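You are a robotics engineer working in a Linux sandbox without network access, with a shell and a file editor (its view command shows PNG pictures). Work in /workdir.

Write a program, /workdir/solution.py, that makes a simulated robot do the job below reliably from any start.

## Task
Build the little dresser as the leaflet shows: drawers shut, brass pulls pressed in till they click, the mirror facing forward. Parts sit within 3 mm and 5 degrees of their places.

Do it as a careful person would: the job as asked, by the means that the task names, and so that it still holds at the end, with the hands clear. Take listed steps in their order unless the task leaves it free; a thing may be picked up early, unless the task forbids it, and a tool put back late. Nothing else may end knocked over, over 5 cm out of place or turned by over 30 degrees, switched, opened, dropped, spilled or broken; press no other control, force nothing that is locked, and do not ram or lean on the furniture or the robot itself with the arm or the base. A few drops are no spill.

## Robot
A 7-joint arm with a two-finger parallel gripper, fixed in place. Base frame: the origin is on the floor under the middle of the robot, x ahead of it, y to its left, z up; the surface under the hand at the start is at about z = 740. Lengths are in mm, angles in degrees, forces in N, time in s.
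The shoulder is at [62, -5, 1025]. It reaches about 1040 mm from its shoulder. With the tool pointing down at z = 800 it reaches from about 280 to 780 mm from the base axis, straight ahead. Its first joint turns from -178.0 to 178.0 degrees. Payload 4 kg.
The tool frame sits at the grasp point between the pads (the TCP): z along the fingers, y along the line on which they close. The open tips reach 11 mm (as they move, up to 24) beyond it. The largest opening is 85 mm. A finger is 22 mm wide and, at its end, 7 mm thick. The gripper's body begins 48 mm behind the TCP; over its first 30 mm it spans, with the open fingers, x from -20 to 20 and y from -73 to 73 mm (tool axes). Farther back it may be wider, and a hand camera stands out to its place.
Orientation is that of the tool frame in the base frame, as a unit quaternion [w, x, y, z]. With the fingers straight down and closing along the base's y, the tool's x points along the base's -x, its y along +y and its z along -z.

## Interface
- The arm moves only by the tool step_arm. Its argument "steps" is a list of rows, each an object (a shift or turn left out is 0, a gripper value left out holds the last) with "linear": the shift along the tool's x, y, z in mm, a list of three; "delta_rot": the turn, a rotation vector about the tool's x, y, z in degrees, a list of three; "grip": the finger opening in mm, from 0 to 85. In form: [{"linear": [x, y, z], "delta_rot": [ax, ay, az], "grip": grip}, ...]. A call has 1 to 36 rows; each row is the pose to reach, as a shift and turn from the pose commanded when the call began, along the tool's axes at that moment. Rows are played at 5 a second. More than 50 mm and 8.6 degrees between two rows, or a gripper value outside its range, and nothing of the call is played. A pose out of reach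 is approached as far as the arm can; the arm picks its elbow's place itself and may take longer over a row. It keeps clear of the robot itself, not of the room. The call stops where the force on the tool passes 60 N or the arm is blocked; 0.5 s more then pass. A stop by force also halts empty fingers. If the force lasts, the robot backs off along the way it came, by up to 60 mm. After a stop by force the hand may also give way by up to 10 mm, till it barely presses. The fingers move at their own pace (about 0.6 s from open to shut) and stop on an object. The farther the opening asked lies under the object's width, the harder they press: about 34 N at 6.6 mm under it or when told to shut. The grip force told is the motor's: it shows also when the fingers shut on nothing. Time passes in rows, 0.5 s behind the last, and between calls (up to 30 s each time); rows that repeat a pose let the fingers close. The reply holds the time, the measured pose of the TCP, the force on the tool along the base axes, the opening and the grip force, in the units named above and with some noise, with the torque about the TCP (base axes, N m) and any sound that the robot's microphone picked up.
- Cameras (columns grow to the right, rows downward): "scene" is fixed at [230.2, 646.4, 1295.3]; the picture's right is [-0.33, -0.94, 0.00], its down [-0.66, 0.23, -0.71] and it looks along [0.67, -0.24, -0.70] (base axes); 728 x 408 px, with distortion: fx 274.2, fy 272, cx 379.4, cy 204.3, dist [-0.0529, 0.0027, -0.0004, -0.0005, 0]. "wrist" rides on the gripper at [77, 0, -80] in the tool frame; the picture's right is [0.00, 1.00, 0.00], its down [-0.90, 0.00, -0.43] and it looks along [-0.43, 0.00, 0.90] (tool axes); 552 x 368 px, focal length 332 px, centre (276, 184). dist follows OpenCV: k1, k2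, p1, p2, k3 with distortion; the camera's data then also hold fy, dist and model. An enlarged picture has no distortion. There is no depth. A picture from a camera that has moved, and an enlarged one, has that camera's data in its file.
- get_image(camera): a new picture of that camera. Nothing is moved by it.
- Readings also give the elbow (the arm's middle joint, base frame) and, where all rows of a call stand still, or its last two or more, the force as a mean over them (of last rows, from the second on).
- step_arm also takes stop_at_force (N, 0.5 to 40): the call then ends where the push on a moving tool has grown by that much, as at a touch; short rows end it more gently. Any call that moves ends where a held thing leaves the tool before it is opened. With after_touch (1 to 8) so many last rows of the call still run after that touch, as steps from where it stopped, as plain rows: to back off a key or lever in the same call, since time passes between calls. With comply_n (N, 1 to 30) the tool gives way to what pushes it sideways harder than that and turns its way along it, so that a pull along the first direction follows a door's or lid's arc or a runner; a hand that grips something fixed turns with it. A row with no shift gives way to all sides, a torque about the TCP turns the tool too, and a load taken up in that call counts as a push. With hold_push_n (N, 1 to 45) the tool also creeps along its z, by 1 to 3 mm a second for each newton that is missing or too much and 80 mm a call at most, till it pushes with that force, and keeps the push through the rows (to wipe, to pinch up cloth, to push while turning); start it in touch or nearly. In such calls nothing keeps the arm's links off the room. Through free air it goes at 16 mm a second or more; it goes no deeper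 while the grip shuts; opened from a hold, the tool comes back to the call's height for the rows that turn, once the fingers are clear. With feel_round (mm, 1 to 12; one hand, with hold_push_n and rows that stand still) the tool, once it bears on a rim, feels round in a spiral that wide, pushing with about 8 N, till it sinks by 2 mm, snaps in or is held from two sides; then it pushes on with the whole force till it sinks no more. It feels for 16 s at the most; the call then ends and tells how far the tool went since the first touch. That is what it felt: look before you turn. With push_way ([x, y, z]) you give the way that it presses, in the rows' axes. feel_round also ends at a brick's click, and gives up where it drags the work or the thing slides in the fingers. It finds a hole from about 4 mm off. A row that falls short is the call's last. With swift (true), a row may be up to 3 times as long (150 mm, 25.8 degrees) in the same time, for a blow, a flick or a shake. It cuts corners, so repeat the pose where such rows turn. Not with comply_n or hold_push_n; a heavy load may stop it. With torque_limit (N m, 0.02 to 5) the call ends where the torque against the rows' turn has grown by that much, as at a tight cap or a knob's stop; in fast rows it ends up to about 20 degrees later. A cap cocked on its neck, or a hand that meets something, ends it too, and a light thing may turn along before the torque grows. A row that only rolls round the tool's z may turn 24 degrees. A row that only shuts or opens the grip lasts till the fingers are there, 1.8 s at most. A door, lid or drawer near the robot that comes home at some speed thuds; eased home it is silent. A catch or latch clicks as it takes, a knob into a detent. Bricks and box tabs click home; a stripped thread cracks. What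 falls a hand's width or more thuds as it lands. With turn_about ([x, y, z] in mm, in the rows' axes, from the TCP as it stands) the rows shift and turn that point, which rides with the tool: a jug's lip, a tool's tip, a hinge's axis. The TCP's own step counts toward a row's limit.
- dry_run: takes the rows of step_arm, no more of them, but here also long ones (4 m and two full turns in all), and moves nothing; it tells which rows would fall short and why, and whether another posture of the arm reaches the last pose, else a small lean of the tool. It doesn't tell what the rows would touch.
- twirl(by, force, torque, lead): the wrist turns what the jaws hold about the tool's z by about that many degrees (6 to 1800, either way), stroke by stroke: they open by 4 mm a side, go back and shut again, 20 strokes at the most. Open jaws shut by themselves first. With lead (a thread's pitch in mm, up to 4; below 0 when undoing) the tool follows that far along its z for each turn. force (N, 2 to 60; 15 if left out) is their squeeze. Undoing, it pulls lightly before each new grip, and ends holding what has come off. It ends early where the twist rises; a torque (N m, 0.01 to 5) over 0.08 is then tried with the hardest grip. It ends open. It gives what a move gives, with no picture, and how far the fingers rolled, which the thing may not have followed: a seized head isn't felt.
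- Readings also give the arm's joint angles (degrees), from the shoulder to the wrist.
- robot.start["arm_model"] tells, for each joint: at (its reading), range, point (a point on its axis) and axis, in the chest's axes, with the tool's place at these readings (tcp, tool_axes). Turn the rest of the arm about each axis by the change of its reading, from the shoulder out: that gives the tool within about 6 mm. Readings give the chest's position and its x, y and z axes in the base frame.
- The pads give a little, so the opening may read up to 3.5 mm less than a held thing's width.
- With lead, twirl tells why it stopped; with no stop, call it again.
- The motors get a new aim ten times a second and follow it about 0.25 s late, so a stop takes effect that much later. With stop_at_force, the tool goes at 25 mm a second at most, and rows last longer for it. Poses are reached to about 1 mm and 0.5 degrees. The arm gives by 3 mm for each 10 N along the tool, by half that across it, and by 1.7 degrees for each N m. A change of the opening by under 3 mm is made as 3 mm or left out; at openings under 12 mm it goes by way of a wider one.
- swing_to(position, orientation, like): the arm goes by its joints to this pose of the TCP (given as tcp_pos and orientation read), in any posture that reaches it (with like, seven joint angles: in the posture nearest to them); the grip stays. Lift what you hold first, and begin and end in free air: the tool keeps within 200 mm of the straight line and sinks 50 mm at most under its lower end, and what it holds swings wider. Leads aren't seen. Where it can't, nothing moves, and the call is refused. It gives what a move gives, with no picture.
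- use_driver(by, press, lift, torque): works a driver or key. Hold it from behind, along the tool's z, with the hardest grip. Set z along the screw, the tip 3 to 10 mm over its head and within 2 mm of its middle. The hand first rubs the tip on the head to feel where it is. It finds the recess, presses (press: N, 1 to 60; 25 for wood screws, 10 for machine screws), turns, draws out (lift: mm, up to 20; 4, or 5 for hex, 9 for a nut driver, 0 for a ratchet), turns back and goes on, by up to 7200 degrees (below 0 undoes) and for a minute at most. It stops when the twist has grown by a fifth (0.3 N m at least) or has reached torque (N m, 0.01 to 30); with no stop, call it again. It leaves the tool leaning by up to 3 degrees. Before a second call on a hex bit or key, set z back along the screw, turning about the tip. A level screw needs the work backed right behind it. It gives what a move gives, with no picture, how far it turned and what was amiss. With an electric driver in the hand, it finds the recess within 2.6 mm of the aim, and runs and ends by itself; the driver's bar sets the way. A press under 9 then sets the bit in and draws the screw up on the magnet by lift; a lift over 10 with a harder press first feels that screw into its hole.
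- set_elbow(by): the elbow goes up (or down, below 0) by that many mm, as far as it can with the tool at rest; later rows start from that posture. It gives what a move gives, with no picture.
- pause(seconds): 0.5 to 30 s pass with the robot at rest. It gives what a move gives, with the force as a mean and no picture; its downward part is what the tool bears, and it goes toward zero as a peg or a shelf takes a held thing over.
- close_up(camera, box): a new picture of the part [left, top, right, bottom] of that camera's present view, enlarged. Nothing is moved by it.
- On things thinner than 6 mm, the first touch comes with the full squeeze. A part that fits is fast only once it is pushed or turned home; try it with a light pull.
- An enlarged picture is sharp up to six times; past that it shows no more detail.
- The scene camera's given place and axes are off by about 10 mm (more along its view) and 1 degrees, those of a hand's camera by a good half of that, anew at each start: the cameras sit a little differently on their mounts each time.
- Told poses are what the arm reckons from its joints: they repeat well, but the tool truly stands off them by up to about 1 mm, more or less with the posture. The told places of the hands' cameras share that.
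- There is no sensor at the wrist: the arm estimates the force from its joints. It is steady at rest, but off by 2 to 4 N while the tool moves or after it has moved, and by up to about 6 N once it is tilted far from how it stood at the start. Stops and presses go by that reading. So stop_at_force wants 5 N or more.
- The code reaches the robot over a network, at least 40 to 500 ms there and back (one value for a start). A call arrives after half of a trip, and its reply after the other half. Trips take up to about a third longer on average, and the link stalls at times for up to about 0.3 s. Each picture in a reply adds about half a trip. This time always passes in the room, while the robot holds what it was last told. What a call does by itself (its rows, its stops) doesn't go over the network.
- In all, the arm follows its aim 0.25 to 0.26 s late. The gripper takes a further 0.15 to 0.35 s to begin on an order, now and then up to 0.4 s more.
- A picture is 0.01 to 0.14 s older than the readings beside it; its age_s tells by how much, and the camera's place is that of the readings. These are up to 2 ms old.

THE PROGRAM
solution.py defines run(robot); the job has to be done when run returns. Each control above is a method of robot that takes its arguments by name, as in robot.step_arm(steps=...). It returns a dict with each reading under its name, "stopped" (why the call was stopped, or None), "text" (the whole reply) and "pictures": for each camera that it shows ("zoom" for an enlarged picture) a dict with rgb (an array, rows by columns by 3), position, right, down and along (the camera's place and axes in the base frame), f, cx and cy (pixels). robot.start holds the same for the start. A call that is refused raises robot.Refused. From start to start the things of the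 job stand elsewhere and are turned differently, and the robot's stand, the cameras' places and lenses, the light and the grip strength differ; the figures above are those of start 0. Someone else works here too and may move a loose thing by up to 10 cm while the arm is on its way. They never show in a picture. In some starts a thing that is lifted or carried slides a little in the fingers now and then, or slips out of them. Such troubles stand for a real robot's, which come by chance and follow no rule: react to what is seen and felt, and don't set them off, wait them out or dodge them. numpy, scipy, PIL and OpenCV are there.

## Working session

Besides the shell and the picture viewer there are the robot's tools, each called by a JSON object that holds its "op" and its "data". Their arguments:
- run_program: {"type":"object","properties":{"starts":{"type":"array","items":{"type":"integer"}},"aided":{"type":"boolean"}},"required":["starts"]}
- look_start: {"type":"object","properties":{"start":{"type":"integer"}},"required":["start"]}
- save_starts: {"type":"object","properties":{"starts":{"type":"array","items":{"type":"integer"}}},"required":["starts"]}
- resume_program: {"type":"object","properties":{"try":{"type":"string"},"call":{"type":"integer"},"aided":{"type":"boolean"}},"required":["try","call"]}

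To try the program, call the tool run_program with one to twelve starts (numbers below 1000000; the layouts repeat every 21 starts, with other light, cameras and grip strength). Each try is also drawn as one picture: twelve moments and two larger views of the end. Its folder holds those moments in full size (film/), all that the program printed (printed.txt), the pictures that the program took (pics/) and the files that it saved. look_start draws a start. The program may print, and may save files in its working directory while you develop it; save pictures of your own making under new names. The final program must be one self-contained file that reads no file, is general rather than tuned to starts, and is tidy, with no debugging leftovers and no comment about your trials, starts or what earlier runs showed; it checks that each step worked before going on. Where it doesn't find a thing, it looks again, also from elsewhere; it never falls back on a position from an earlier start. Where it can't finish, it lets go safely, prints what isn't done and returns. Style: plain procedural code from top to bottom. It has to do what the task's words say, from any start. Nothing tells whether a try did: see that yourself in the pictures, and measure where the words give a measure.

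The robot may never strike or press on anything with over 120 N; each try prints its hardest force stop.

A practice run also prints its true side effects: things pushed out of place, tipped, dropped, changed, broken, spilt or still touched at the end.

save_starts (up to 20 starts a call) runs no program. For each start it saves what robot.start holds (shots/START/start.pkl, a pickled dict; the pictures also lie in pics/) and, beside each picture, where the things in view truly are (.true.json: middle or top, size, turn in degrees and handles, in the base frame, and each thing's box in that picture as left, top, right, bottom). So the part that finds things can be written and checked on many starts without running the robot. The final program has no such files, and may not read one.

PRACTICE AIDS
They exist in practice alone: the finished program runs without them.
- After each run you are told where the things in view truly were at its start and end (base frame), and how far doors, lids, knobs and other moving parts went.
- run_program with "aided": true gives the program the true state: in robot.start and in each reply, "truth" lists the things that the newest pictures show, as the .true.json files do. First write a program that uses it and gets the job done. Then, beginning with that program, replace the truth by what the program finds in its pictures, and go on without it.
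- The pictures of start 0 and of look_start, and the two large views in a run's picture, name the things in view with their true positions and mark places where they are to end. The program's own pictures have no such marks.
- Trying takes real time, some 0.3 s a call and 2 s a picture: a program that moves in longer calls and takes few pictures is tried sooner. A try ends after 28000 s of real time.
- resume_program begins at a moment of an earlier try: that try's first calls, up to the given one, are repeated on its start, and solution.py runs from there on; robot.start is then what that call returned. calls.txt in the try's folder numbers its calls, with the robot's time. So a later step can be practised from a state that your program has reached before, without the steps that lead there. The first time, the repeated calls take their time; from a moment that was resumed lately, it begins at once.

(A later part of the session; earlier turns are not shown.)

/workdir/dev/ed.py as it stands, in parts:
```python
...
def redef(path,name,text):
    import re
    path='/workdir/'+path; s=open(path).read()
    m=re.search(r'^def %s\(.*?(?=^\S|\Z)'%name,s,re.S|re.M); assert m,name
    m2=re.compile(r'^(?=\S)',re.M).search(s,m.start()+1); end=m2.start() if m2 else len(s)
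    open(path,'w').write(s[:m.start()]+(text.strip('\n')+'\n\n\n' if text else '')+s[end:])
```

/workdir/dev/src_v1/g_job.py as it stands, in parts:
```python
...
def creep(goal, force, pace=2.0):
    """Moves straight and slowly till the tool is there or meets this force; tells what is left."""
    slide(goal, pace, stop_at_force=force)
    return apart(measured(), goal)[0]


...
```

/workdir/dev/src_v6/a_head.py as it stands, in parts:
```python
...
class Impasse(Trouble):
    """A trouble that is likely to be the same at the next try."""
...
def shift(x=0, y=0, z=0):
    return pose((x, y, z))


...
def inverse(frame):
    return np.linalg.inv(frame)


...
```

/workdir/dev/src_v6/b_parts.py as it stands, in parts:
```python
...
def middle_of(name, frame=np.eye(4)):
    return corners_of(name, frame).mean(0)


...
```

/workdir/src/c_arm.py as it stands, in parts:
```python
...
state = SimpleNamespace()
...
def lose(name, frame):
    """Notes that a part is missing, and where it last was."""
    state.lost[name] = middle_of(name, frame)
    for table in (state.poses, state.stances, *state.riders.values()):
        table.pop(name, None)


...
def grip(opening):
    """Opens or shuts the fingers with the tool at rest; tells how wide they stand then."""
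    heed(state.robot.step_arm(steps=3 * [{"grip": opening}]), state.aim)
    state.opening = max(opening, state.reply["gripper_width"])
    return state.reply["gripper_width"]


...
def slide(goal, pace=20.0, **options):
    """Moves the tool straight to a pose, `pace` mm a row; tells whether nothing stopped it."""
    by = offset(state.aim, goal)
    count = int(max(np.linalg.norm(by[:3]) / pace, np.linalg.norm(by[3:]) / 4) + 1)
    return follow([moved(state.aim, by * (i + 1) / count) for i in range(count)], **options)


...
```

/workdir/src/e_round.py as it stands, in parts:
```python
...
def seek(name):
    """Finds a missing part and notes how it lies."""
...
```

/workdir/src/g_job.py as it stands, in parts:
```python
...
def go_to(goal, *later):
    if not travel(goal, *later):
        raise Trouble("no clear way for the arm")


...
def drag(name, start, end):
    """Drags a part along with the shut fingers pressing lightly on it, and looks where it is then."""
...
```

View /workdir/runs/034_start124/film.png

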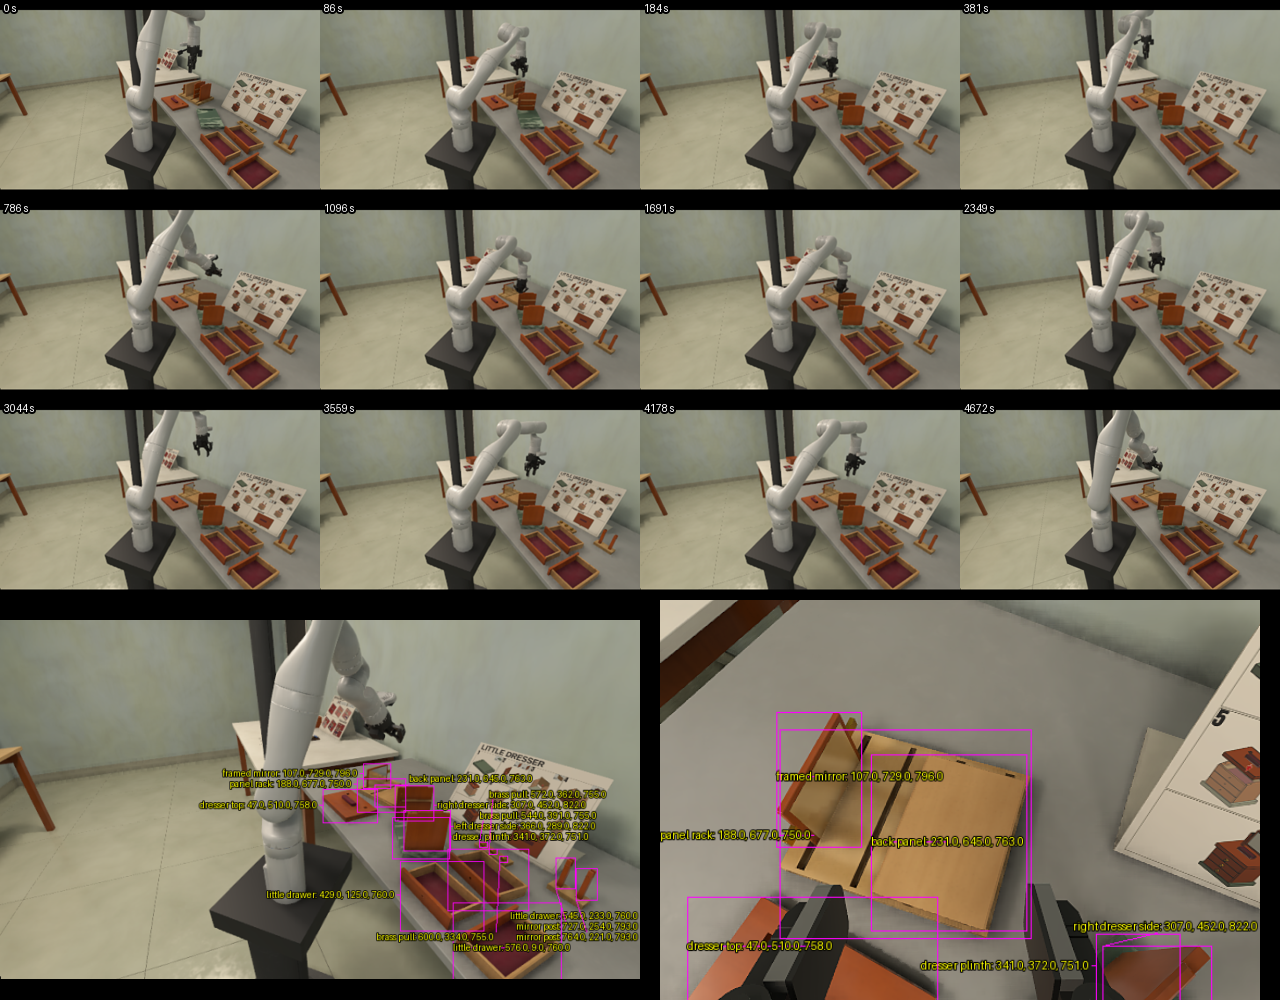

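```bash
cd /workdir; for f in runs/*/trace.txt; do n=$(grep -c " drag " $f); if [ $n -gt 0 ]; then echo $f $n; fi; done; sed -n 1,331p src/c_arm.py
```

```text
runs/029_start105/trace.txt 6
runs/029_start108/trace.txt 6
runs/029_start110/trace.txt 7
runs/034_start105/trace.txt 6
runs/034_start110/trace.txt 6
runs/034_start124/trace.txt 229
# ---------------------------------------------------------------- the arm and its ways

UPPER_ARM, FOREARM, HAND = 420.8, 314.4, 309.5
LOWEST = np.array([-175, -126, -175, 12, -175, -117, -175])
HIGHEST = np.array([175, 126, 175, 145, 175, 117, 175])
MAST = np.array([-110, 175])
SWIVELS = np.arange(-80.0, 81, 10)
MOUNT = shift(77, 0, -80) @ turn(y=-25.5) @ turn(z=90)

state = SimpleNamespace()


def begin(robot):
    """Sets up what the program knows at the start."""
    state.robot = robot
    state.mishaps = (Trouble, robot.Refused, ValueError)
    state.reply = robot.start
    state.shoulder = np.array(robot.start["chest position"]) + (60, 0, 0)
    state.camera_error = np.eye(4)
    state.joint_errors = np.zeros(7)
    state.aim = measured()
    state.opening = 85
    state.table = 740.0
    state.unseen = 220
    state.poses = {}
    state.riders = {"plinth": {}, **deepcopy(STOCK)}
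    state.stances = {name: np.eye(4) for name in PLACES}
    state.lost = {}
    state.sounds = ""
    state.doubt = 0
    state.balks = []
    state.held = None
    state.share = 0
    state.random = np.random.default_rng(0)


def tips(opening):
    """How far the finger tips stand out beyond the TCP."""
    return np.sqrt(57.15 ** 2 - (opening / 2 - 5.5) ** 2) - 32.7


@cache
def hand_boxes(opening):
    pad, tip = opening / 2, tips(opening)
    boxes = (block(-20, 20, -73, 73, -78, tip - 62, GREY) + block(-30, 30, -66, 66, -100, -78, GREY)
             + block(-38, 38, -38, 38, -160, -100, GREY) + block(-46, 46, -46, 46, -355, -160, GREY)
             + block(0, 88, -46, 46, -170, -128, GREY) + block(-56, -30, -22, 22, -122, -80, GREY))
    for side in (-1, 1):
        boxes += (block(-11, 11, side * pad, side * (pad + 8), tip - 20, tip, GREY)
                  + block(-13.5, 13.5, side * pad, side * (pad + 20), tip - 38, tip - 20, GREY)
                  + block(-19.5, 19.5, side * pad, side * min(pad + 42, 74), tip - 62, tip - 38, GREY))
    return np.array(boxes + block(38, 100, -22, 22, -115, -68, GREY))


@cache
def hand_corners(opening):
    return np.concatenate([list(product(*box[:6].reshape(3, 2))) for box in hand_boxes(opening)])


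def about(axis, angles):
    return Rotation.from_euler(axis, np.reshape(angles, (-1, 1))).as_matrix()


def links(joints):
    """The axes of the upper arm and of the forearm for rows of joint angles."""
    q = np.radians(np.atleast_2d(joints)).T
    upper = about("z", q[0]) @ about("y", q[1])
    return upper, upper @ about("z", -q[2]) @ about("y", q[3])


def tool_at(joints):
    """The tool's poses for rows of joint angles."""
    q = np.radians(np.atleast_2d(joints)).T
    upper, fore = links(joints)
    hand = fore @ about("z", -q[4]) @ about("y", q[5]) @ about("z", np.pi - q[6])
    tools = np.tile(np.eye(4), (len(hand), 1, 1))
    tools[:, :3, :3] = hand
    tools[:, :3, 3] = state.shoulder + (UPPER_ARM * upper + FOREARM * fore + HAND * hand)[:, :, 2]
    return tools


def standoff(joints, errors):
    """How the tool stands off the pose that the arm reckons, if its joints read wrong by so much."""
    reckoned, true = tool_at([joints, joints + errors])
    return inverse(reckoned) @ true


def measured():
    """The tool's pose by the last readings."""
    w, x, y, z = state.reply["orientation"]
    told = pose(state.reply["tcp_pos"], Rotation.from_quat((x, y, z, w)).as_rotvec(degrees=True))
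    return told @ standoff(state.reply["joint angles"], state.joint_errors)


def off_mast(joints):
    """How far the arm's middle line stays from the mast on the robot's stand."""
    upper, fore = links(joints)
    elbow = UPPER_ARM * upper[:, None, :2, 2]
    shares = np.linspace(0, 1, 9)[:, None]
    line = np.concatenate([shares * elbow, elbow + shares * FOREARM * fore[:, None, :2, 2]], 1)
    return np.linalg.norm(line - MAST, axis=2).min(1)


def joints_for(tool):
    """The joint angles for a pose, a row for each swivel, and their margins to the limits."""
    wrist = tool[:3, 3] - HAND * tool[:3, 2] - state.shoulder
    bend = (wrist @ wrist - UPPER_ARM ** 2 - FOREARM ** 2) / (2 * UPPER_ARM * FOREARM)
    q3 = np.radians(SWIVELS)
    q4 = np.full(len(q3), np.arccos(np.clip(bend, -1, 1)))
    x, y = FOREARM * np.sin(q4) * np.cos(q3), -FOREARM * np.sin(q4) * np.sin(q3)
    z = UPPER_ARM + FOREARM * np.cos(q4)
    out = np.sqrt(np.maximum(x ** 2 + z ** 2 - wrist[2] ** 2, 0))
    q2 = np.arctan2(out, wrist[2]) - np.arctan2(x, z)
    q1 = np.arctan2(wrist[1], wrist[0]) - np.arctan2(y, out)
    shoulder = np.degrees([q1, q2, q3, q4]).T
    hand = links(shoulder)[1].transpose(0, 2, 1) @ tool[:3, :3]
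    q5 = -np.arctan2(hand[:, 1, 2], hand[:, 0, 2])
    q6 = np.arccos(np.clip(hand[:, 2, 2], -1, 1))
    q7 = np.arctan2(hand[:, 2, 1], hand[:, 2, 0])
    joints = np.c_[shoulder, np.degrees([q5, q6, q7]).T]
    margin = np.minimum.reduce([np.minimum(joints - LOWEST, HIGHEST - joints).min(1), joints[:, 5],
                                (out - 100) / 4, (off_mast(joints) - 90) / 2])
    return joints, margin - 30 * max(bend - 1, 0)


def posture(*tools):
    """The joint angles for the first pose, in the swivel that suits all the poses, and its ease."""
    joints, margins = zip(*(joints_for(tool) for tool in tools))
    ease = np.minimum(np.min(margins, 0), 25) - 0.08 * np.abs(SWIVELS)
    ease[np.ptp(joints, axis=0).max(1) > 120] = -99
    best = ease.argmax()
    return joints[0][best], ease[best]


def solids(frames, boxes):
    """The middles, axes and half sizes of the boxes at each of the frames."""
    frames = np.reshape(frames, (-1, 4, 4))
    low, high = boxes[:, 0:6:2], boxes[:, 1:6:2]
    middles = (low + high) / 2 @ frames[:, :3, :3].transpose(0, 2, 1) + frames[:, None, :3, 3]
    return (middles.reshape(-1, 3), np.repeat(frames[:, :3, :3], len(boxes), 0),
            np.tile((high - low) / 2, (len(frames), 1)))


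def joined(*many):
    """Several sets of solids as one."""
    return [np.concatenate(column) for column in zip(*many)]


def obstacles(without=()):
    """The table, the robot's foot and all known things but the held one."""
    fixed = block(*(state.shoulder[[0, 0, 1, 1]] + (-60, 60, -60, 60)), 0, 1090, GREY)
    if "table" not in without:
        fixed += block(-2000, 2000, -2000, 2000, 0, state.table + state.unseen, GREY)
    return joined(solids(np.eye(4), np.array(fixed)),
                  *(solids(frame, boxes_of(name)) for name, frame in state.poses.items()
                    if name != state.held and name not in without))


def clearance(frames, boxes, others):
    """For each frame, how far the boxes stay from the other solids; told up to 40 mm."""
    middle, axes, half = solids(frames, boxes)
    gaps = np.full(len(middle), 40.0)
    local = np.einsum("ijk,jkl->ijl", middle[:, None] - others[0], others[1])
    rough = np.linalg.norm(np.maximum(np.abs(local) - others[2], 0), axis=2)
    i, j = np.nonzero(rough - np.linalg.norm(half, axis=1)[:, None] < 40)
    own = axes[i].transpose(0, 2, 1) @ others[1][j]
    plain = np.broadcast_to(np.eye(3), own.shape)
    across = np.cross(own[:, :, None], plain[:, None]).reshape(-1, 9, 3)
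    across[np.linalg.norm(across, axis=2) < 1e-3] = (0, 0, 1)
    across /= np.linalg.norm(across, axis=2, keepdims=True)
    ways = np.concatenate([own, plain, across], 1)
    room = (np.abs(ways @ local[i, j, :, None]) - np.abs(ways) @ others[2][j, :, None]
            - np.abs(ways @ own.transpose(0, 2, 1)) @ half[i, :, None])
    np.minimum.at(gaps, i, room.max((1, 2)))
    return gaps.reshape(-1, len(boxes)).min(1)


def room_along(tools, others):
    """The clearance of the hand and of what it holds at each of these poses."""
    gaps = clearance(tools, hand_boxes(state.opening), others)
    if state.held:
        gaps = np.minimum(gaps, clearance(tools @ state.grasp, boxes_of(state.held), others))
    return gaps


def lose(name, frame):
    """Notes that a part is missing, and where it last was."""
    state.lost[name] = middle_of(name, frame)
    for table in (state.poses, state.stances, *state.riders.values()):
        table.pop(name, None)


def heed(reply, aim):
    """Takes in the reply to a move; tells whether the move ran to its end."""
    state.reply = reply
    state.sounds += str(reply.get("heard", ""))
    state.aim = measured() if reply["stopped"] else aim
    if state.held and (reply["gripper_width"] < state.hold.width - 4.5
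                       or "left the tool" in str(reply["stopped"])):
        name, state.held = state.held, None
        lose(name, state.aim @ state.grasp)
        raise Trouble(f"the {name} slipped out of the fingers")
    return not reply["stopped"]


def settle():
    heed(state.robot.pause(seconds=0.6), state.aim)


def grip(opening):
    """Opens or shuts the fingers with the tool at rest; tells how wide they stand then."""
    heed(state.robot.step_arm(steps=3 * [{"grip": opening}]), state.aim)
    state.opening = max(opening, state.reply["gripper_width"])
    return state.reply["gripper_width"]


def follow(tools, **options):
    """Moves the tool through these poses, one a row; tells whether nothing stopped it."""
    for first in range(0, len(tools), 33):
        batch = list(tools[first:first + 33])
        steps = [offset(state.aim, tool) for tool in batch + 2 * batch[-1:]]
        rows = [{"linear": list(by[:3]), "delta_rot": list(by[3:])} for by in steps]
        if not heed(state.robot.step_arm(steps=rows, **options), batch[-1]):
            return False
    return True


def slide(goal, pace=20.0, **options):
    """Moves the tool straight to a pose, `pace` mm a row; tells whether nothing stopped it."""
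    by = offset(state.aim, goal)
    count = int(max(np.linalg.norm(by[:3]) / pace, np.linalg.norm(by[3:]) / 4) + 1)
    return follow([moved(state.aim, by * (i + 1) / count) for i in range(count)], **options)


def creep(goal, force, pace=2.0):
    """Moves straight and slowly till the tool is there or meets this force; tells what is left."""
    slide(goal, pace, stop_at_force=force)
    return apart(measured(), goal)[0]


def waypoint(tool, height, reach):
    """The pose raised to a height and drawn in to a reach."""
    result = tool.copy()
    out = tool[:2, 3] - state.shoulder[:2]
    result[:2, 3] -= out * max(1 - reach / np.linalg.norm(out), 0)
    result[2, 3] = max(tool[2, 3], height)
    return result


def routes(start, end):
    """Lists of postures that lead from one posture to another, the plainest first."""
    def raised(joints, height, reach):
        options, margins = joints_for(waypoint(tool_at(joints)[0], height, reach))
        cost = np.abs(options - joints).max(1) - 3 * np.minimum(margins, 10)
        return [options[cost.argmin()]] if margins[cost.argmin()] > 3 else []

    def ladder(joints, height):
        rungs = np.arange(tool_at(joints)[0, 2, 3] + 50, height - 20, 50)
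        return [above for rung in rungs for above in raised(joints, rung, 1000)]

    levels = list(product((820, 870, 930, 1000, 1070, 1140, 1210), (800, 600, 500, 420)))
    midway = (start + end) / 2
    found = [[start, end], [start, np.r_[midway[0], 20, 0, 80, 0, 70, midway[6]], end]]
    for level in levels:
        first, last = raised(start, *level), raised(end, *level)
        found += [[start, *first, *last, end]] if first and last else []
        found += [[start, *one, end] for one in (first, last) if one]
    yield from sorted(found, key=lambda way: np.linalg.norm(np.diff(way, axis=0), axis=1).sum())
    for level in levels:
        yield [start, *ladder(start, level[0]), *raised(start, *level),
               *raised(end, *level), *ladder(end, level[0])[::-1], end]
    for first, last in product((10, 25, 40), repeat=2):
        yield [start, start - first * np.eye(7)[1], end - last * np.eye(7)[1], end]


def route(start, end):
    """Postures that lead from one to the other, as clear of all things as can be."""
    others = obstacles()
    ends = tool_at([start, end])
    gaps = room_along(ends, others)
    best, best_share = None, 0.1
    for way in routes(start, end):
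        path = np.concatenate([np.linspace(a, b, int(np.abs(b - a).max() / 2.5) + 3)
                               for a, b in zip(way, way[1:])])
        if off_mast(path).min() < min(88, off_mast(start)[0] - 5):
            continue
        tools = tool_at(path)
        gone = np.linalg.norm(tools[:, None, :3, 3] - ends[:, :3, 3], axis=2)
        need = np.clip((0.7 * gaps + 0.15 * gone).min(1), 3, 35)
        share = (room_along(tools, others) / need).min()
        if share > best_share + 0.05 * (best is not None and len(way) > len(best)):
            best, best_share = way, share
        if share >= 1:
            break
    return best


def swing(tool, joints):
    """Moves to a nearby pose by the joints, or else straight."""
    told = tool @ inverse(standoff(joints, state.joint_errors))
    x, y, z, w = Rotation.from_matrix(told[:3, :3]).as_quat()
    try:
        reply = state.robot.swing_to(position=list(told[:3, 3]), orientation=[w, x, y, z],
                                     like=list(joints))
        arrived = heed(reply, tool)
    except state.robot.Refused:
        arrived = slide(tool)
    if not arrived:
        raise Trouble(f"the arm was stopped on its way: {state.reply['stopped']}")


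def travel(goal, *later):
    """Takes the tool through free air to a pose, in a posture that also reaches the later ones.

    Tells whether there was a clear way.
    """
    end, ease = posture(goal, *later)
    way = route(np.array(state.reply["joint angles"]), end) if ease > 0 else None
    if way is None:
        return False
    stops = []
    for a, b in zip(way, way[1:]):
        count = int(np.ceil(np.abs((b - a) / (40, 30, 40, 40, 40, 40, 90)).max() - 0.05))
        stops += list(np.linspace(a, b, count + 1)[1:])
    for joints in stops[:-1]:
        swing(tool_at(joints)[0], joints)
    swing(goal, end)
    settle()
    return True
```

```bash
cd /workdir; for r in 029_start105 029_start108 029_start110 034_start105 034_start110; do echo $r; grep -E " drag |-- locate|-- plan" runs/$r/trace.txt | cut -c1-130 | sed -n 4,18p; done; cat dev/x7.py; cat dev/mk.py
```

```text
029_start105
-- locate #72 left side views 4 at [554. 372. 768.] up [-1.   -0.03 -0.06] share 0.88 e 0.3 -0.6 -0.9 2.2 tilt 93 11s
-- plan #79 left side -37 w9.999999999999993 tool [  0.  78.  66.  91. -91.  52.] rest rack [585. 395. 760.] tilt 0 8s
-- plan #110 left side -1 w10 tool [  0.   4. 128. 125. 125.  -5.]  0s
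-- locate #132 left side views 3 at [577. 405. 820.] up [-0.07 -0.01  1.  ] share 0.60 e 1.2 0.1 -1.0 0.2 tilt 4 7s
-- locate #151 left side views 4 at [576. 406. 819.] up [-0.06  0.    1.  ] share 0.62 e 1.8 0.8 -1.6 0.4 tilt 4 12s
-- plan #160 left side -1 w10 tool [  0.   4. 128. 125. 125.  -5.]  1s
-- plan #184 back -6 w6 tool [-50.   0. 120.   0. 165.   0.]  1s
-- locate #205 back views 1 at [553. 438. 802.] up [-0.21 -0.95 -0.22] share 0.55 e -12.0 -35.1 -11.8 -1.8 2s
-- locate #224 back views 4 at [557. 442. 762.] up [-0. -1. -0.] share 0.66 e -0.3 1.2 1.2 -0.3 10s
-- locate #245 back views 4 at [557. 442. 761.] up [-0.   -1.   -0.01] share 0.54 e -0.5 1.8 1.2 -0.3 8s
-- plan #254 back -239 w6 tool [-30.   0. 120.   0. 145.   0.]  3s
-- locate #268 back views 3 at [557. 442. 763.] up [-0.   -1.    0.01] share 0.59 e -0.2 -0.0 0.8 -0.4 6s
-- locate #288 back views 4 at [557. 442. 762.] up [-0.01  1.    0.01] share 0.50 e 0.6 -0.6 1.2 -0.3 10s
-- plan #297 back -272 w6 tool [ 20.   0. 120. 169.  -0. -62.]  1s
 #298 drag g0 at [453.1, 333.1, 1071.9] F [-1  0  1] w 0.0  
029_start108
-- plan #54 right side -1 w10 tool [   0.    4.  128. -125.  125.    5.]  0s
-- plan #79 left side -2 w10 tool [  -0.   -6.  128. -125.  125.    5.]  0s
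-- plan #106 back -4 w6 tool [-40.   0. 120.   0. 170.   0.]  1s
-- locate #134 back views 3 at [160. 644. 759.] up [ 0. -1.  0.] share 0.60 e 0.2 3.7 2.6 -0.5 6s
-- locate #154 back views 4 at [160. 644. 760.] up [-0.01  1.   -0.01] share 0.58 e -0.0 -3.3 -2.9 -0.5 10s
-- plan #163 back -268 w6 tool [ 50.   0. 120. 178.  -0. -23.]  1s
-- locate #176 back views 3 at [160. 644. 760.] up [ 0.   -1.   -0.01] share 0.64 e -0.1 3.1 -2.7 -0.6 6s
-- locate #196 back views 4 at [160. 644. 759.] up [0.01 1.   0.  ] share 0.61 e -0.1 -3.9 2.7 -0.5 10s
-- plan #205 back -268 w6 tool [ 50.   0. 120. 178.  -0. -23.]  1s
-- locate #218 back views 3 at [160. 644. 759.] up [ 0.01  1.   -0.01] share 0.67 e -0.2 -4.0 2.7 -0.7 7s
-- locate #238 back views 4 at [160. 644. 760.] up [ 0.   -1.   -0.01] share 0.55 e -0.0 2.7 -2.9 -0.4 8s
-- plan #247 back -268 w6 tool [-50.   0. 120.   0. 165.   0.]  1s
 #248 drag g0 at [159.8, 457.6, 1070.7] F [0 1 1] w 0.0  
!#252 drag [ 0. -0. 44.] at [160.3, 644.2, 789.4] F [0 0 0] w 0.0 stopped in row 30: touch 
 #253 drag [0.  0.  1.2] at [160.3, 644.3, 789.4] F [ 0 -1  2] w 0.0  
029_start110
-- plan #46 right side -1 w10 tool [  0.   4. 128. 125. 125.  -5.]  0s
-- plan #69 left side -1 w10 tool [  0.   4. 128. 125. 125.  -5.]  1s
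-- plan #95 back -2 w6 tool [ 30.   0. 120. 180.   0.   0.]  1s
-- locate #123 back views 3 at [574. 198. 763.] up [-0.  1. -0.] share 0.59 e 0.8 0.1 -0.3 0.4 6s
-- locate #137 back views 4 at [574. 197. 762.] up [ 0.01 -1.    0.01] share 0.64 e 0.6 1.5 -0.5 0.5 9s
-- plan #144 back -218 w6 tool [-50.   0. 120.   0. 155.   0.]  2s
-- locate #156 back views 3 at [574. 197. 763.] up [0.01 1.   0.02] share 0.67 e -0.8 0.3 -0.6 0.5 5s
-- locate #170 back views 4 at [573. 197. 762.] up [ 0.    1.   -0.01] share 0.63 e 0.3 -1.4 0.6 0.4 10s
-- plan #177 back -218 w6 tool [ 50.   0. 120. 176.  -0. -39.]  2s
-- locate #189 back views 3 at [557. 256. 854.] up [ 0.01 -0.08 -1.  ] share 0.30 e -18.0 -64.6 -85.9 -1.9 7s
-- locate #205 back views 4 at [574. 197. 762.] up [ 0.01 -1.   -0.01] share 0.62 e -0.8 0.8 0.7 0.4 9s
-- locate #219 back views 4 at [574. 197. 762.] up [ 0.   -1.    0.01] share 0.59 e 0.6 0.9 -0.5 0.5 10s
-- plan #226 back -218 w6 tool [-50.   0. 120.   0. 155.   0.]  2s
 #227 drag g0 at [486.5, 91.9, 1072.8] F [ 0  1 -1] w 0.0  
!#228 drag swing_to at [573.3, 198.1, 829.6] F [-1  2 -4] w 0.0  
034_start105
-- locate #73 back views 1 at [562. 440. 764.] up [ 0.03 -1.    0.03] share 0.70 e 0.3 -0.9 0.4 -1.0 2s
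-- locate #93 back views 4 at [561. 441. 762.] up [ 0.01 -1.    0.01] share 0.55 e -0.7 0.6 0.8 -0.5 11s
-- plan #102 back -272 w6 tool [-20.   0. 120.   0. 140.   0.]  2s
 #103 drag g0 at [452.4, 333.3, 1071.7] F [ 0 -1  0] w 0.0  
!#106 drag [ 0. -0. 44.] at [561.5, 440.7, 789.9] F [-1 -1  5] w 0.0  
!#107 drag [ 0.  -0.   1.2] at [561.5, 440.7, 789.9] F [-1 -2  6] w 0.0  
!#108 drag [-16.5  18.8   0. ] at [561.7, 418.8, 789.8] F [0 2 4] w 0.0  
 #109 drag [ -0.  -0. -40.] at [561.4, 415.9, 825.3] F [-2  0  1] w 0.0  
 #110 drag g60 at [561.4, 415.9, 825.2] F [-2 -1  1] w 60.4  
-- locate #124 back views 3 at [561. 419. 764.] up [ 0.    1.   -0.06] share 0.62 e 0.2 1.2 -1.0 -0.1 7s
-- locate #144 back views 4 at [561. 419. 762.] up [ 0.    1.   -0.01] share 0.64 e -0.1 -0.9 -1.4 0.0 11s
-- plan #144 back -44 w6.000000000000022 tool [-52.   0. -13.  23.  -0. 178.] rest rack [601. 523. 873.] tilt 180 2s
-- plan #182 back -6 w6 tool [ 50.   0. 120. 178.  -0. -23.]  1s
034_start110
-- locate #80 back views 3 at [573. 191. 763.] up [0.   1.   0.01] share 0.61 e -0.7 -0.3 0.2 -0.4 7s
-- locate #94 back views 4 at [572. 191. 762.] up [-0.  1.  0.] share 0.63 e -0.4 -0.7 -0.0 -0.2 10s
-- plan #101 back -228 w6 tool [ 50.   0. 120. 177.  -0. -31.]  1s
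 #102 drag g0 at [485.9, 92.9, 1072.7] F [-2  1 -3] w 0.0  
!#105 drag [ 0. -0. 44.] at [572.8, 190.9, 790.1] F [-2  0 -1] w 0.0 stopped in row 31: touch 
 #106 drag [0.  0.  1.2] at [572.8, 190.9, 790.0] F [-2  0  1] w 0.0  
 #107 drag [-15.9  42.1   0. ] at [572.9, 145.9, 789.9] F [-1  1  1] w 0.0  
 #108 drag [ -0.2  -0.  -40. ] at [572.7, 145.8, 828.7] F [-1  0 -3] w 0.0  
 #109 drag g60 at [572.6, 145.8, 828.6] F [-1  0 -3] w 60.8  
-- locate #122 back views 3 at [573. 158. 762.] up [-0.   -1.    0.02] share 0.69 e 0.2 0.8 -0.2 -0.1 7s
-- locate #136 back views 4 at [573. 158. 762.] up [0.   1.   0.01] share 0.65 e -0.3 -1.2 -0.4 -0.1 10s
-- plan #136 back -36 w6.000000000000022 tool [-36.   0. -12.  23.  -0. 178.] rest rack [571. 275. 872.] tilt 180 2s
-- plan #169 back -2 w6 tool [ 30.   0. 120. 180.   0.   0.]  1s
DROPS = {105: {"back": [(0, 60)]}, 107: {"back": [(0, 80)]}, 110: {"back": [(0, 70)]}, 124: {"back": [(0, 60)]}, 108: {"back": [(1, 50)]}, 109: {"back": [(0, 35)]}}
"""python3 dev/mk.py [resume=runs/X/s_name.pkl] [stop=name] [plain]"""
import sys,glob,base64,zlib,pickle
a=dict((x.split('=')+[''])[:2] for x in sys.argv[1:])
s=''.join(open(f).read().rstrip('\n')+'\n\n\n' for f in sorted(glob.glob('/workdir/src/*.py'))).rstrip('\n')+'\n'
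if 'plain' not in a:
    r=None
    if 'resume' in a:
        b=open(a['resume'],'rb').read()
        if '/v_' in a['resume']:
            import numpy; v=pickle.loads(b); b=pickle.dumps((None,int(a['resume'].split('/v_')[1][:4]),v[a.get('when','before')]))
        r=base64.b64encode(zlib.compress(b)).decode(); print('resume at call',pickle.loads(b)[1])
    s+=open('/workdir/dev/wrap.py').read()+f"RESUME = {r!r}\nSTOP_AT = {a.get('stop')!r}\nOVERLAYS = {'noov' not in a}\n"
    import json,os,numpy as np
    P={}
    for n in filter(None,a.get('prep','').split(',')):
        f=sorted(glob.glob(f'/workdir/runs/*_start{n}/prep.pkl')+glob.glob(f'/workdir/runs/019_start{n}/s_rightside.pkl'))[-1]
        P[tuple(np.round(json.load(open(os.path.dirname(f)+'/pics/000_scene.json'))['position']))]=(int(n),pickle.load(open(f,'rb'))[2])
    for n in filter(None,a.get('ids','').split(',')):
        P[tuple(np.round(pickle.load(open(f'/workdir/shots/{n}/start.pkl','rb'))['pictures']['scene']['position']))]=(int(n),None)
    s+=f"PREP = {base64.b64encode(zlib.compress(pickle.dumps(P))).decode()!r}\n"
    if 'extra' in a: s+=open(a['extra']).read()
open('/workdir/solution.py','w').write(s); compile(s,'s','exec'); print(len(s.splitlines()),'lines')
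```

```bash
cd /workdir; cat > /tmp/e1.py <<'EOF'
exec(open('dev/ed.py').read())
redef('src/g_job.py','drag','''def drag(name, start, end):
    """Drags a part along with the shut fingers pressing on it, and looks where it is then."""
    before = state.poses[name]
    grip(0)
    go_to(shift(z=40) @ start, start, end)
    creep(shift(z=-4) @ start, 6, pace=1.5)
    slide(shift(z=-2.5) @ state.aim)
    creep(end @ inverse(start) @ state.aim, 20, pace=4)
    slide(shift(z=40) @ state.aim)
    grip(60)
    lose(name, end @ inverse(start) @ before)
    seek(name)
    if np.linalg.norm(middle_of(name, state.poses[name]) - middle_of(name, before)) < 5:
        raise Impasse(f"the {name} cannot be dragged along")
''')
EOF
python3 /tmp/e1.py; ls runs/*_start124/prep.pkl; python3 dev/mk.py prep=124,109 extra=dev/x7.py stop="drawer 1" noov; grep -E "^(--|##|==)" runs/034_start109/trace.txt | cut -c1-170 | tail -n +6 | head -40
```

```text
runs/027_start124/prep.pkl
2791 lines
-- plan #54 back -3 w6 tool [-30.   0. 120.   0. 175.   0.]  1s
-- inject (0, 35)
## At the back: the back slipped out of the fingers.
-- recover #68 lost ['back'] held None
-- locate #85 back views 3 at [144. 724. 808.] up [ 0.   -0.68 -0.73] share 0.63 e -0.1 0.0 0.2 -0.3 tilt 42 6s
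-- locate #99 back views 3 at [144. 725. 807.] up [-0.    0.67 -0.74] share 0.50 e 0.6 -1.1 0.7 -0.1 tilt 42 7s
-- plan #107 back -262 w6 tool [ 50.   0. 120. 177.  -0. -31.]  3s
## At the back: there is no way to take the back.
-- recover #107 lost ['back'] held None
-- locate #118 back views 2 at [136. 751. 814.] up [-0.01  0.01 -1.  ] share 0.79 e -1.2 28.2 -5.4 -0.7 tilt 42 4s
-- locate #127 back views 2 at [146. 721. 808.] up [-0.01 -0.69  0.72] share 0.68 e 0.4 -2.8 -2.2 -0.1 tilt 42 4s
-- plan #135 back -265 w6 tool [-50.   0. 120.   0. 160.   0.]  2s
## At the back: there is no way to take the back.
-- recover #135 lost ['back'] held None
-- locate #146 back views 2 at [144. 723. 810.] up [-0.    0.62  0.78] share 0.66 e 0.1 1.8 1.4 -0.1 tilt 42 4s
-- locate #160 back views 3 at [145. 723. 807.] up [ 0.   -0.65  0.76] share 0.69 e 0.4 -0.4 -1.3 -0.3 tilt 42 6s
-- plan #168 back -260 w6 tool [-50.   0. 120.   0. 160.   0.]  3s
## At the back: there is no way to take the back.
-- recover #168 lost ['back'] held None
-- locate #179 back views 2 at [145. 717. 815.] up [0.02 0.74 0.67] share 0.50 e 1.7 9.2 -0.4 0.2 tilt 42 4s
-- locate #193 back views 3 at [144. 724. 807.] up [0.   0.66 0.75] share 0.63 e -0.5 -0.7 -0.8 0.1 tilt 42 7s
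-- plan #200 back -261 w6 tool [ 50.   0. 120. 177.  -0. -31.]  2s
## At the back: there is no way to take the back.
## Stopped, since the back could not be put in. Not put in: back, drawer 1, drawer 2, drawer 3, top, pull 1, pull 2, pull 3, post 1, post 2, mirror.
## calls 201 real 513 s
```

View /workdir/runs/034_start109/film.png

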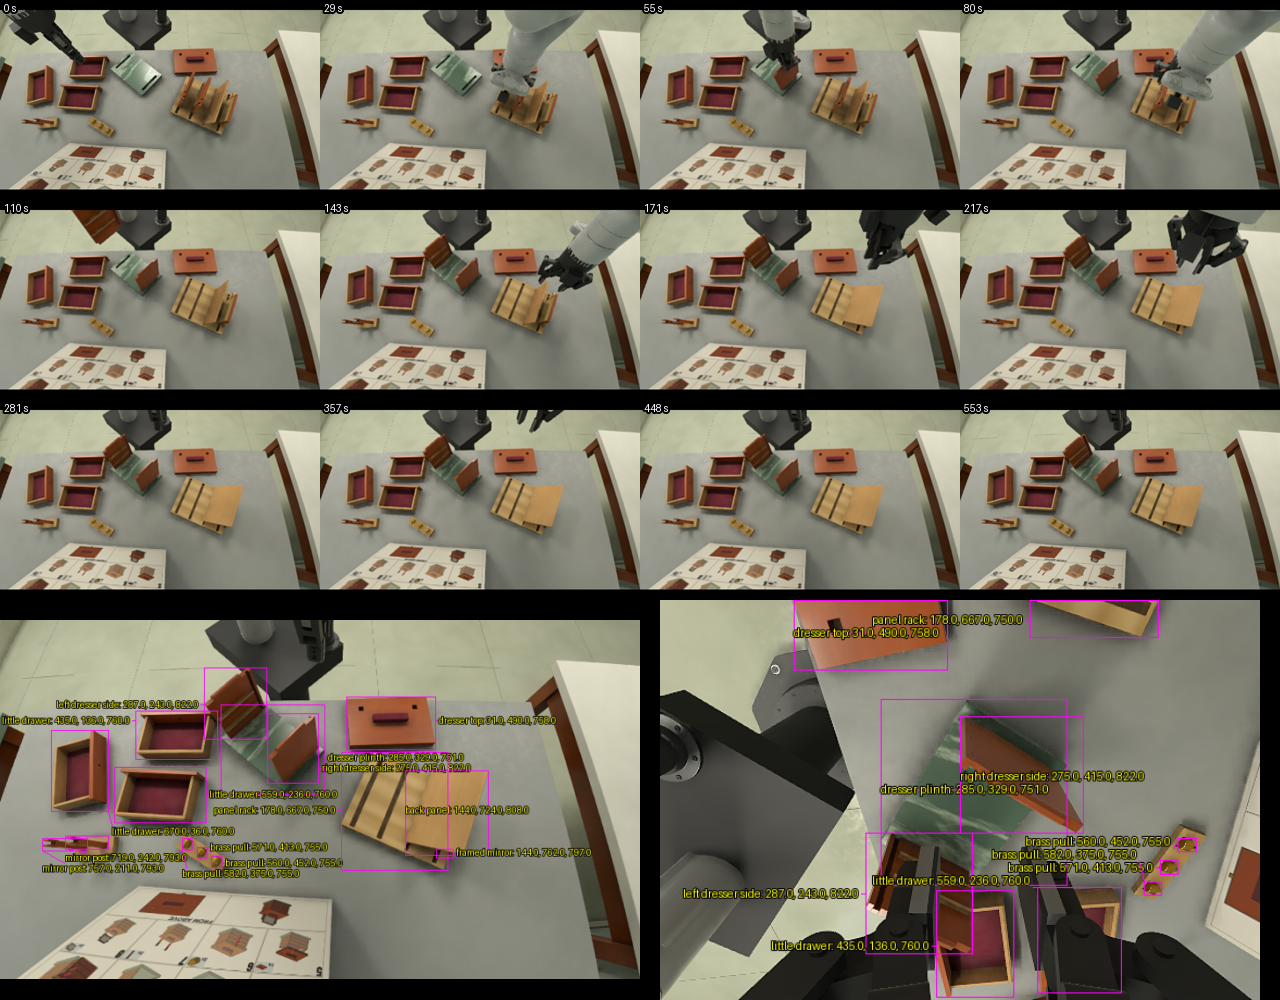

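```bash
cd /workdir; ls runs/034_start109 | head -30; cat dev/lib.py; cat dev/wrap.py | head -150
```

```text
c_0000_advance.pkl
c_0026_advance.pkl
c_0054_advance.pkl
c_0068_call.pkl
c_0107_advance.pkl
c_0107_call.pkl
c_0135_advance.pkl
c_0135_call.pkl
c_0168_advance.pkl
c_0168_call.pkl
c_0200_advance.pkl
calls.txt
film
film.png
pics
printed.txt
solution.py
trace.txt
v_0006_rightside_sight_stock.pkl
v_0007_rightside_zoom_on.pkl
v_0016_rightside_sight_held.pkl
v_0017_rightside_zoom_on.pkl
v_0020_rightside_sight_held.pkl
v_0021_rightside_zoom_on.pkl
v_0026_rightside_check.pkl
v_0031_leftside_sight_stock.pkl
v_0032_leftside_zoom_on.pkl
v_0044_leftside_sight_held.pkl
v_0045_leftside_zoom_on.pkl
v_0048_leftside_sight_held.pkl
import pickle,time,sys,glob
for f in sorted(glob.glob('/workdir/src/*.py')): exec(compile(open(f).read(),f,'exec'))
state.doubt=0; state.balks=[]; state.joint_errors=np.zeros(7); camera_of=lambda v:v.camera
np.set_printoptions(precision=2,suppress=True,linewidth=190)
PAL=np.array([(128,128,128),(0,200,0),(0,60,255),(120,200,240),(200,0,200),(0,255,255),(255,200,0)],np.float32)
def load(run,s):
    st=pickle.load(open(f'/workdir/shots/{s%21}/start.pkl','rb')); begin(SimpleNamespace(start=st,Refused=KeyError))
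    state.white=white_of(st['pictures']['wrist']['rgb'])
    L=pickle.load(open(f'/workdir/runs/{run}_start{s}/log.pkl','rb'))
    truth={}
    for l in L:
        for t in l['truth'] or []: truth[(t['name'],tuple(t['centre']))]=t
    return L,list(truth.values())
def overlay(view,items,sc=2):
    im=cv2.resize((255*(view.rgb[:,:,::-1]/255.)**.75).astype(np.uint8),None,fx=sc,fy=sc,interpolation=cv2.INTER_CUBIC)
    for name,frame in items:
        l=edge_lines(name,dict(items),view,5)
        if not l or not len(l.seen): continue
        gap,w=nearest_edges(l,1.5)
        for p,g,ww,b in zip(l.pixels,gap,w,l.border):
            ok=abs(g)<1.3 and ww>(.15 if b else .05)
            cv2.circle(im,tuple(np.rint(((p+.5)*sc-.5)*8).astype(int)),8,((0,255,0) if b else (255,255,0)) if ok else ((0,0,255) if b else (255,0,255)),-1,cv2.LINE_AA,3)
    return im
def tile(ims,n,out='/workdir/dev/g1.png'):
    ims=list(ims)
    while len(ims)%n: ims.append(ims[0]*0)
    cv2.imwrite(out,np.vstack([np.hstack(ims[i:i+n]) for i in range(0,len(ims),n)]))
TRUE = {"plinth": "dresser plinth", "left side": "left dresser side", "right side": "right dresser side", "back": "back panel", "drawer": "little drawer", "top": "dresser top", "post": "mirror post", "mirror": "framed mirror", "pull": "brass pull", "rack": "panel rack", "post holder": "post holder", "pull holder": "knob holder", "leaflet": "dresser leaflet"}
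def true_of(T,name,frame):
    c=middle_of(name,frame); ts=[t for t in T if t['name']==TRUE[kind_of(name)]]
    return min(ts,key=lambda t:np.linalg.norm(c-t['centre'])) if ts else None
def err(T,name,frame):
    t=true_of(T,name,frame)
    return ((middle_of(name,frame)-t['centre'])@frame[:3,:3]).round(1) if t else None
def loadv(f,when='before'):
    v=pickle.load(open(f,'rb')); state.joint_errors=np.zeros(7); vars(state).update(v[when]); return view_of(v['shot']),v['shot'].get('truth') or []
def vf(run,n): return glob.glob(f'/workdir/runs/{run}/v_{n:04d}_*')[0]
def loadc(f):
    step,n,snap=pickle.load(open(f,'rb')); state.joint_errors=np.zeros(7); vars(state).update(snap); return step
def crop(v,name,frame,size=300,dots=True,margin=25):
    p=pixels_of(v,corners_of(name,frame)); c=(p.min(0)+p.max(0))/2; h=np.ptp(p,axis=0).max()/2+margin; k=size/2/h
    M=np.array([[k,0,size/2-k*c[0]],[0,k,size/2-k*c[1]]])
    im=cv2.warpAffine(np.uint8(255*(v.rgb[:,:,::-1]/255)**.7),M,(size,size),flags=cv2.INTER_CUBIC)
    l=dots and edge_lines(name,{**things_near(frame[:3,3]),name:frame},v,5)
    if l:
        for q in l.pixels: cv2.circle(im,tuple(np.rint(M@np.r_[q,1]).astype(int)),1,(255,255,0),-1)
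    return im


# ================================================================ development wrapper
import base64, pickle, sys, time, traceback, zlib, os
np.set_printoptions(precision=2, suppress=True, linewidth=200)
D = SimpleNamespace(calls=0, pending=[], n=0, truth={}, out=open("trace.txt", "w"), step="prep", t0=time.time())
def say(*a):
    print(*a, file=D.out, flush=True)
def dev_overlay(view, items):
    im = cv2.resize((255 * (view.rgb[:, :, ::-1] / 255.) ** .75).astype(np.uint8), None, fx=2, fy=2, interpolation=cv2.INTER_CUBIC)
    for name, frame in items.items():
        l = edge_lines(name, items, view, 5)
        if not l or not len(l.seen): continue
        gap, w = nearest_edges(l, 1.5)
        tol = 2.2 * np.hypot(0.5, 0.25 * view.focus / l.seen[:, 2])
        for p, g, ww, b, t in zip(l.pixels, gap, w, l.border, tol):
            ok = abs(g) < t and ww > (.15 if b else .08)
            cv2.circle(im, tuple(np.rint(((p + .5) * 2 - .5) * 8).astype(int)), 10, ((0, 255, 0) if b else (255, 255, 0)) if ok else ((0, 0, 255) if b else (255, 0, 255)), -1, cv2.LINE_AA, 3)
    return im
def snapshot():
    return deepcopy({k: v for k, v in vars(state).items() if k not in ("robot", "reply", "mishaps")} | {"reply": {k: v for k, v in state.reply.items() if k not in ("pictures", "truth", "arm_model")}})
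def flush():
    for tag, shot, view, before in D.pending:
        if D.step != "prep" and OVERLAYS:
            im = dev_overlay(view, {k: v for k, v in things_near(view.tool[:3, 3], 300).items() if k != "leaflet"})
            cv2.putText(im, tag, (5, 20), 0, 0.7, (0, 255, 255), 2)
            cv2.imwrite(f"o_{tag}.jpg", im)
        pickle.dump(dict(shot=shot, before=before, after=snapshot()), open(f"v_{tag}.pkl", "wb"))
    D.pending = []
class Proxy:
    def __init__(self, robot):
        self.real, self.start, self.Refused = robot, robot.start, robot.Refused
    def __getattr__(self, name):
        def call(**kw):
            if name not in ("get_image", "close_up"): flush()
            try:
                r = getattr(self.real, name)(**kw)
            except self.Refused as e:
                say("   refused", name, str(e)[:200]); raise
            D.calls += 1
            if name in ("get_image", "close_up"):
                D.shot = dict(list(r["pictures"].values())[0], truth=r.get("truth")); D.truth = r.get("truth") or []
            else:
                extra = {k: v for k, v in r.items() if not k.startswith(("joints allow", "stopped in")) and k not in ("stopped", "text", "time", "tcp_pos", "orientation", "wrist_force", "ft_torque", "gripper_width", "grip_force", "joint angles", "mean force", "elbow", "pictures", "truth", "chest position", "chest axes")}
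                last = kw["steps"][-1] if "steps" in kw else {}
                f = np.array(r["wrist_force"]); who = sys._getframe(1)
                while who.f_code.co_name in ("slide", "follow", "creep", "grip", "swing", "settle", "travel", "go_to"): who = who.f_back
                loud = r["stopped"] or extra or np.abs(f).max() > 3.5
                if name == "step_arm" or loud:
                    say(("!" if loud else " ") + f"#{D.calls} {who.f_code.co_name}", name if not last else f"g{last['grip']}" if "grip" in last else np.round(last["linear"], 1), "at", r["tcp_pos"], "F", np.round(f).astype(int), "w", r["gripper_width"], (r["stopped"] or "").replace("the force on the tool changed by as much as was asked", "touch")[:60].split(";")[0], extra or "")
            return r
        return call
TRUE = {"plinth": "dresser plinth", "left side": "left dresser side", "right side": "right dresser side", "back": "back panel", "drawer": "little drawer", "top": "dresser top", "post": "mirror post", "mirror": "framed mirror", "pull": "brass pull", "rack": "panel rack", "post holder": "post holder", "pull holder": "knob holder", "leaflet": "dresser leaflet"}
def versus(name, frame):
    B = BOXES[kind_of(name)]; c = apply(frame, (B[:, 0:6:2].min(0) + B[:, 1:6:2].max(0)) / 2)
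    ts = [t for t in D.truth if t["name"] == TRUE[kind_of(name)]]
    if not ts: return ""
    t = min(ts, key=lambda t: np.linalg.norm(c - t["centre"]))
    return "e " + " ".join(map(str, np.round([*((c - t['centre']) @ frame[:3, :3]), (bearing(frame[:3, 0]) - t['yaw'] + 90) % 180 - 90], 1))) + (f" tilt {t['tilt']}" if t['tilt'] % 90 else "")
real_look, real_fit = look, fit
def look(box=None):
    view = real_look(box); D.n += 1
    tag = f"{D.calls:04d}_{D.step.replace(' ', '')}_{sys._getframe(1).f_code.co_name}"
    D.pending.append((tag, D.shot, view, snapshot()))
    return view
def fit(name, frame, views, spread, pivot=None, **kw):
    r = real_fit(name, frame, views, spread, pivot, **kw)
    f = sys._getframe(1); who = f.f_code.co_name
    if who not in ("reconcile", "find", "<listcomp>", "locate", "fitted", "after", "<genexpr>") and not (who == "sight_held" and spread[0] in (2, 0.5)):
        p = frame if pivot is None else pivot
        say(f" v{D.calls} {name} {who[-6:]} {r[1]:.2f}/{sum(len(m[2]) for m in r[2])}", *np.round(offset(p, r[0] @ inverse(frame) @ p), 1), versus(name, r[0]))
    return r
def wrap(fn, before=None, after=None):
    real = globals()[fn]
    def call(*a, **k):
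        t = time.process_time(); b = before(*a, **k) if before else None
        r = real(*a, **k)
        if after: after(r, b, time.process_time() - t, *a, **k)
        return r
    globals()[fn] = call
def tilt(frame): return round(float(np.degrees(np.arccos(np.clip(frame[2, 2], -1, 1)))))
def hold_text(p):
    return "none" if p.merit < -900 else f"{p.merit:.0f} w{p.hold.width} tool {offset(np.eye(4), p.hold.tool).round()} " + (f"rest {p.rest.stand} {p.rest.frame[:3, 3].round()} tilt {tilt(p.rest.frame)}" if p.rest else "")
def checkpoint(*a):
    flush(); pickle.dump((D.step, D.calls, snapshot()), open(f"c_{D.calls:04d}_{sys._getframe(2).f_code.co_name}.pkl", "wb"))
wrap("plan", checkpoint, lambda r, b, t, n: say(f"-- plan #{D.calls} {r[0]}", hold_text(r[1]), f"{t:.0f}s"))
wrap("locate", None, lambda r, b, t, n, v, s, g=None: say(f"-- locate #{D.calls} {n} none") if r[0] is None else say(f"-- locate #{D.calls} {n} views {len(v)} at {middle_of(n, r[0]).round()} up {r[0][2, :3].round(2)} share {r[1]:.2f}", versus(n, r[0]), f"{t:.0f}s"))
wrap("sight_held", lambda *a: state.taken, lambda r, b, t, n, th=(): None if b is state.taken else say("-- slid", n, offset(np.eye(4), state.taken @ inverse(b)).round(1)))
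wrap("sight_pull", None, lambda r, b, t, n, v: say(f" v{D.calls} {n} {r}", versus(n, state.poses[n])))
wrap("fit_pull", None, lambda r, b, t, n, f, v, s: len(f) > 1 or say(f" v{D.calls} fit_pull {r[1]:.2f}", offset(f[0], r[0]).round(1), versus(n, r[0])))
wrap("recover", lambda: (checkpoint(), say(f"-- recover #{D.calls} lost {list(state.lost)} held {state.held}")))
wrap("reconcile", None, lambda r, b, t, v, p: say(f"-- reconcile {len(v)} views miss {r[1]:.2f}", versus("plinth", r[0]), f"{t:.0f}s"))
wrap("inspect", None, lambda r, b, t: say("-- inspect", *(f"{k[:2]}{k[-1]}{v[:3].round(1)}" for k, v in r.items())))
wrap("brass_share", None, lambda r, b, t, *a: say(f"   brass {r:.2f}"))
real_print = print
def print(*a, file=None, **k):
    real_print(*a, file=file, **k)
    if file is None: real_print("##", *a, file=D.out, flush=True)
real_swing = swing
def swing(tool, joints):
    key = state.held and D.drops.get(state.held)
    if key and sys._getframe(3).f_code.co_name in ("put_in", "set_down"):
        how = key[0]
        if how[0] > 0:
            key[0] = (how[0] - 1, *how[1:])
        else:
            key.pop(0); by = offset(state.aim, tool); by *= min(1, how[1] / np.linalg.norm(by[:3]), 25 / np.linalg.norm(by[3:])); say("-- inject", how)
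            rows = [{"linear": list(by[:3] * i / 5), "delta_rot": list(by[3:] * i / 5), "grip": 0 if i < 2 else 85} for i in range(1, 6)]
            state.robot.step_arm(steps=rows + 3 * rows[-1:])
            heed(state.robot.step_arm(steps=4 * [{"grip": 0}]), state.aim)
    real_swing(tool, joints)
real_build = build
class Halt(Exception): pass
def build(name):
    flush(); D.step = name
    if name == STOP_AT: raise Halt()
    say(f"== {name} from call {D.calls}, real {time.time() - D.t0:.0f} s")
    thing = MOVES.get(getattr(D, "start", None), {}).get(name)
    if thing:
        group = with_riders(thing, state.poses[thing]); others = obstacles(without=[*group, "table"])
        for far, angle in product((90, 70, 50, 30, 15), range(10, 360, 30)):
            frame = shift(*apply(turn(z=angle), (far, 0, 0))) @ state.poses[thing] @ turn(z=8)
            if min(clearance(f, boxes_of(n), others)[0] for n, f in with_riders(thing, frame).items()) > 25 and 380 < np.linalg.norm((frame[:3, 3] - state.shoulder)[:2]) < 720:
                note(thing, frame); say("-- belief moved", thing, far, angle); break
    real_build(name)
    say("   placed", name, offset(state.poses["plinth"] @ PLACES[name], state.poses[name]))
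real_prepare = prepare
def prepare():
    state.mishaps = state.mishaps[:2]
    if D.prep:
        keep = {k: getattr(state, k) for k in ("reply", "aim", "opening")}
        vars(state).update(D.prep); vars(state).update(keep)
        state.outline = np.concatenate([corners_of(name, frame)[:, :2] for name, frame in state.poses.items()])
        choose_front()
    else:
        real_prepare(); pickle.dump((None, 0, snapshot()), open("prep.pkl", "wb"))
    say("camera", offset(np.eye(4), state.camera_error), state.joint_errors, "pad", round(state.pad_middle, 2))
real_run = run
def unpack(text): return pickle.loads(zlib.decompress(base64.b64decode(text)))
def run(robot):
    robot = Proxy(robot); D.drops = {}
    try:
        if RESUME:
            name, D.calls, snap = unpack(RESUME)
            state.doubt = 0; state.balks = []; state.joint_errors = np.zeros(7); vars(state).update(snap); state.robot = robot; state.mishaps = (Trouble, robot.Refused); D.drops = DROPS.get("resume", {})
            if "experiment" in globals():
                D.step = name or "x"; experiment()
            else:
                D.step = name
                if state.lost or state.held: recover()
```

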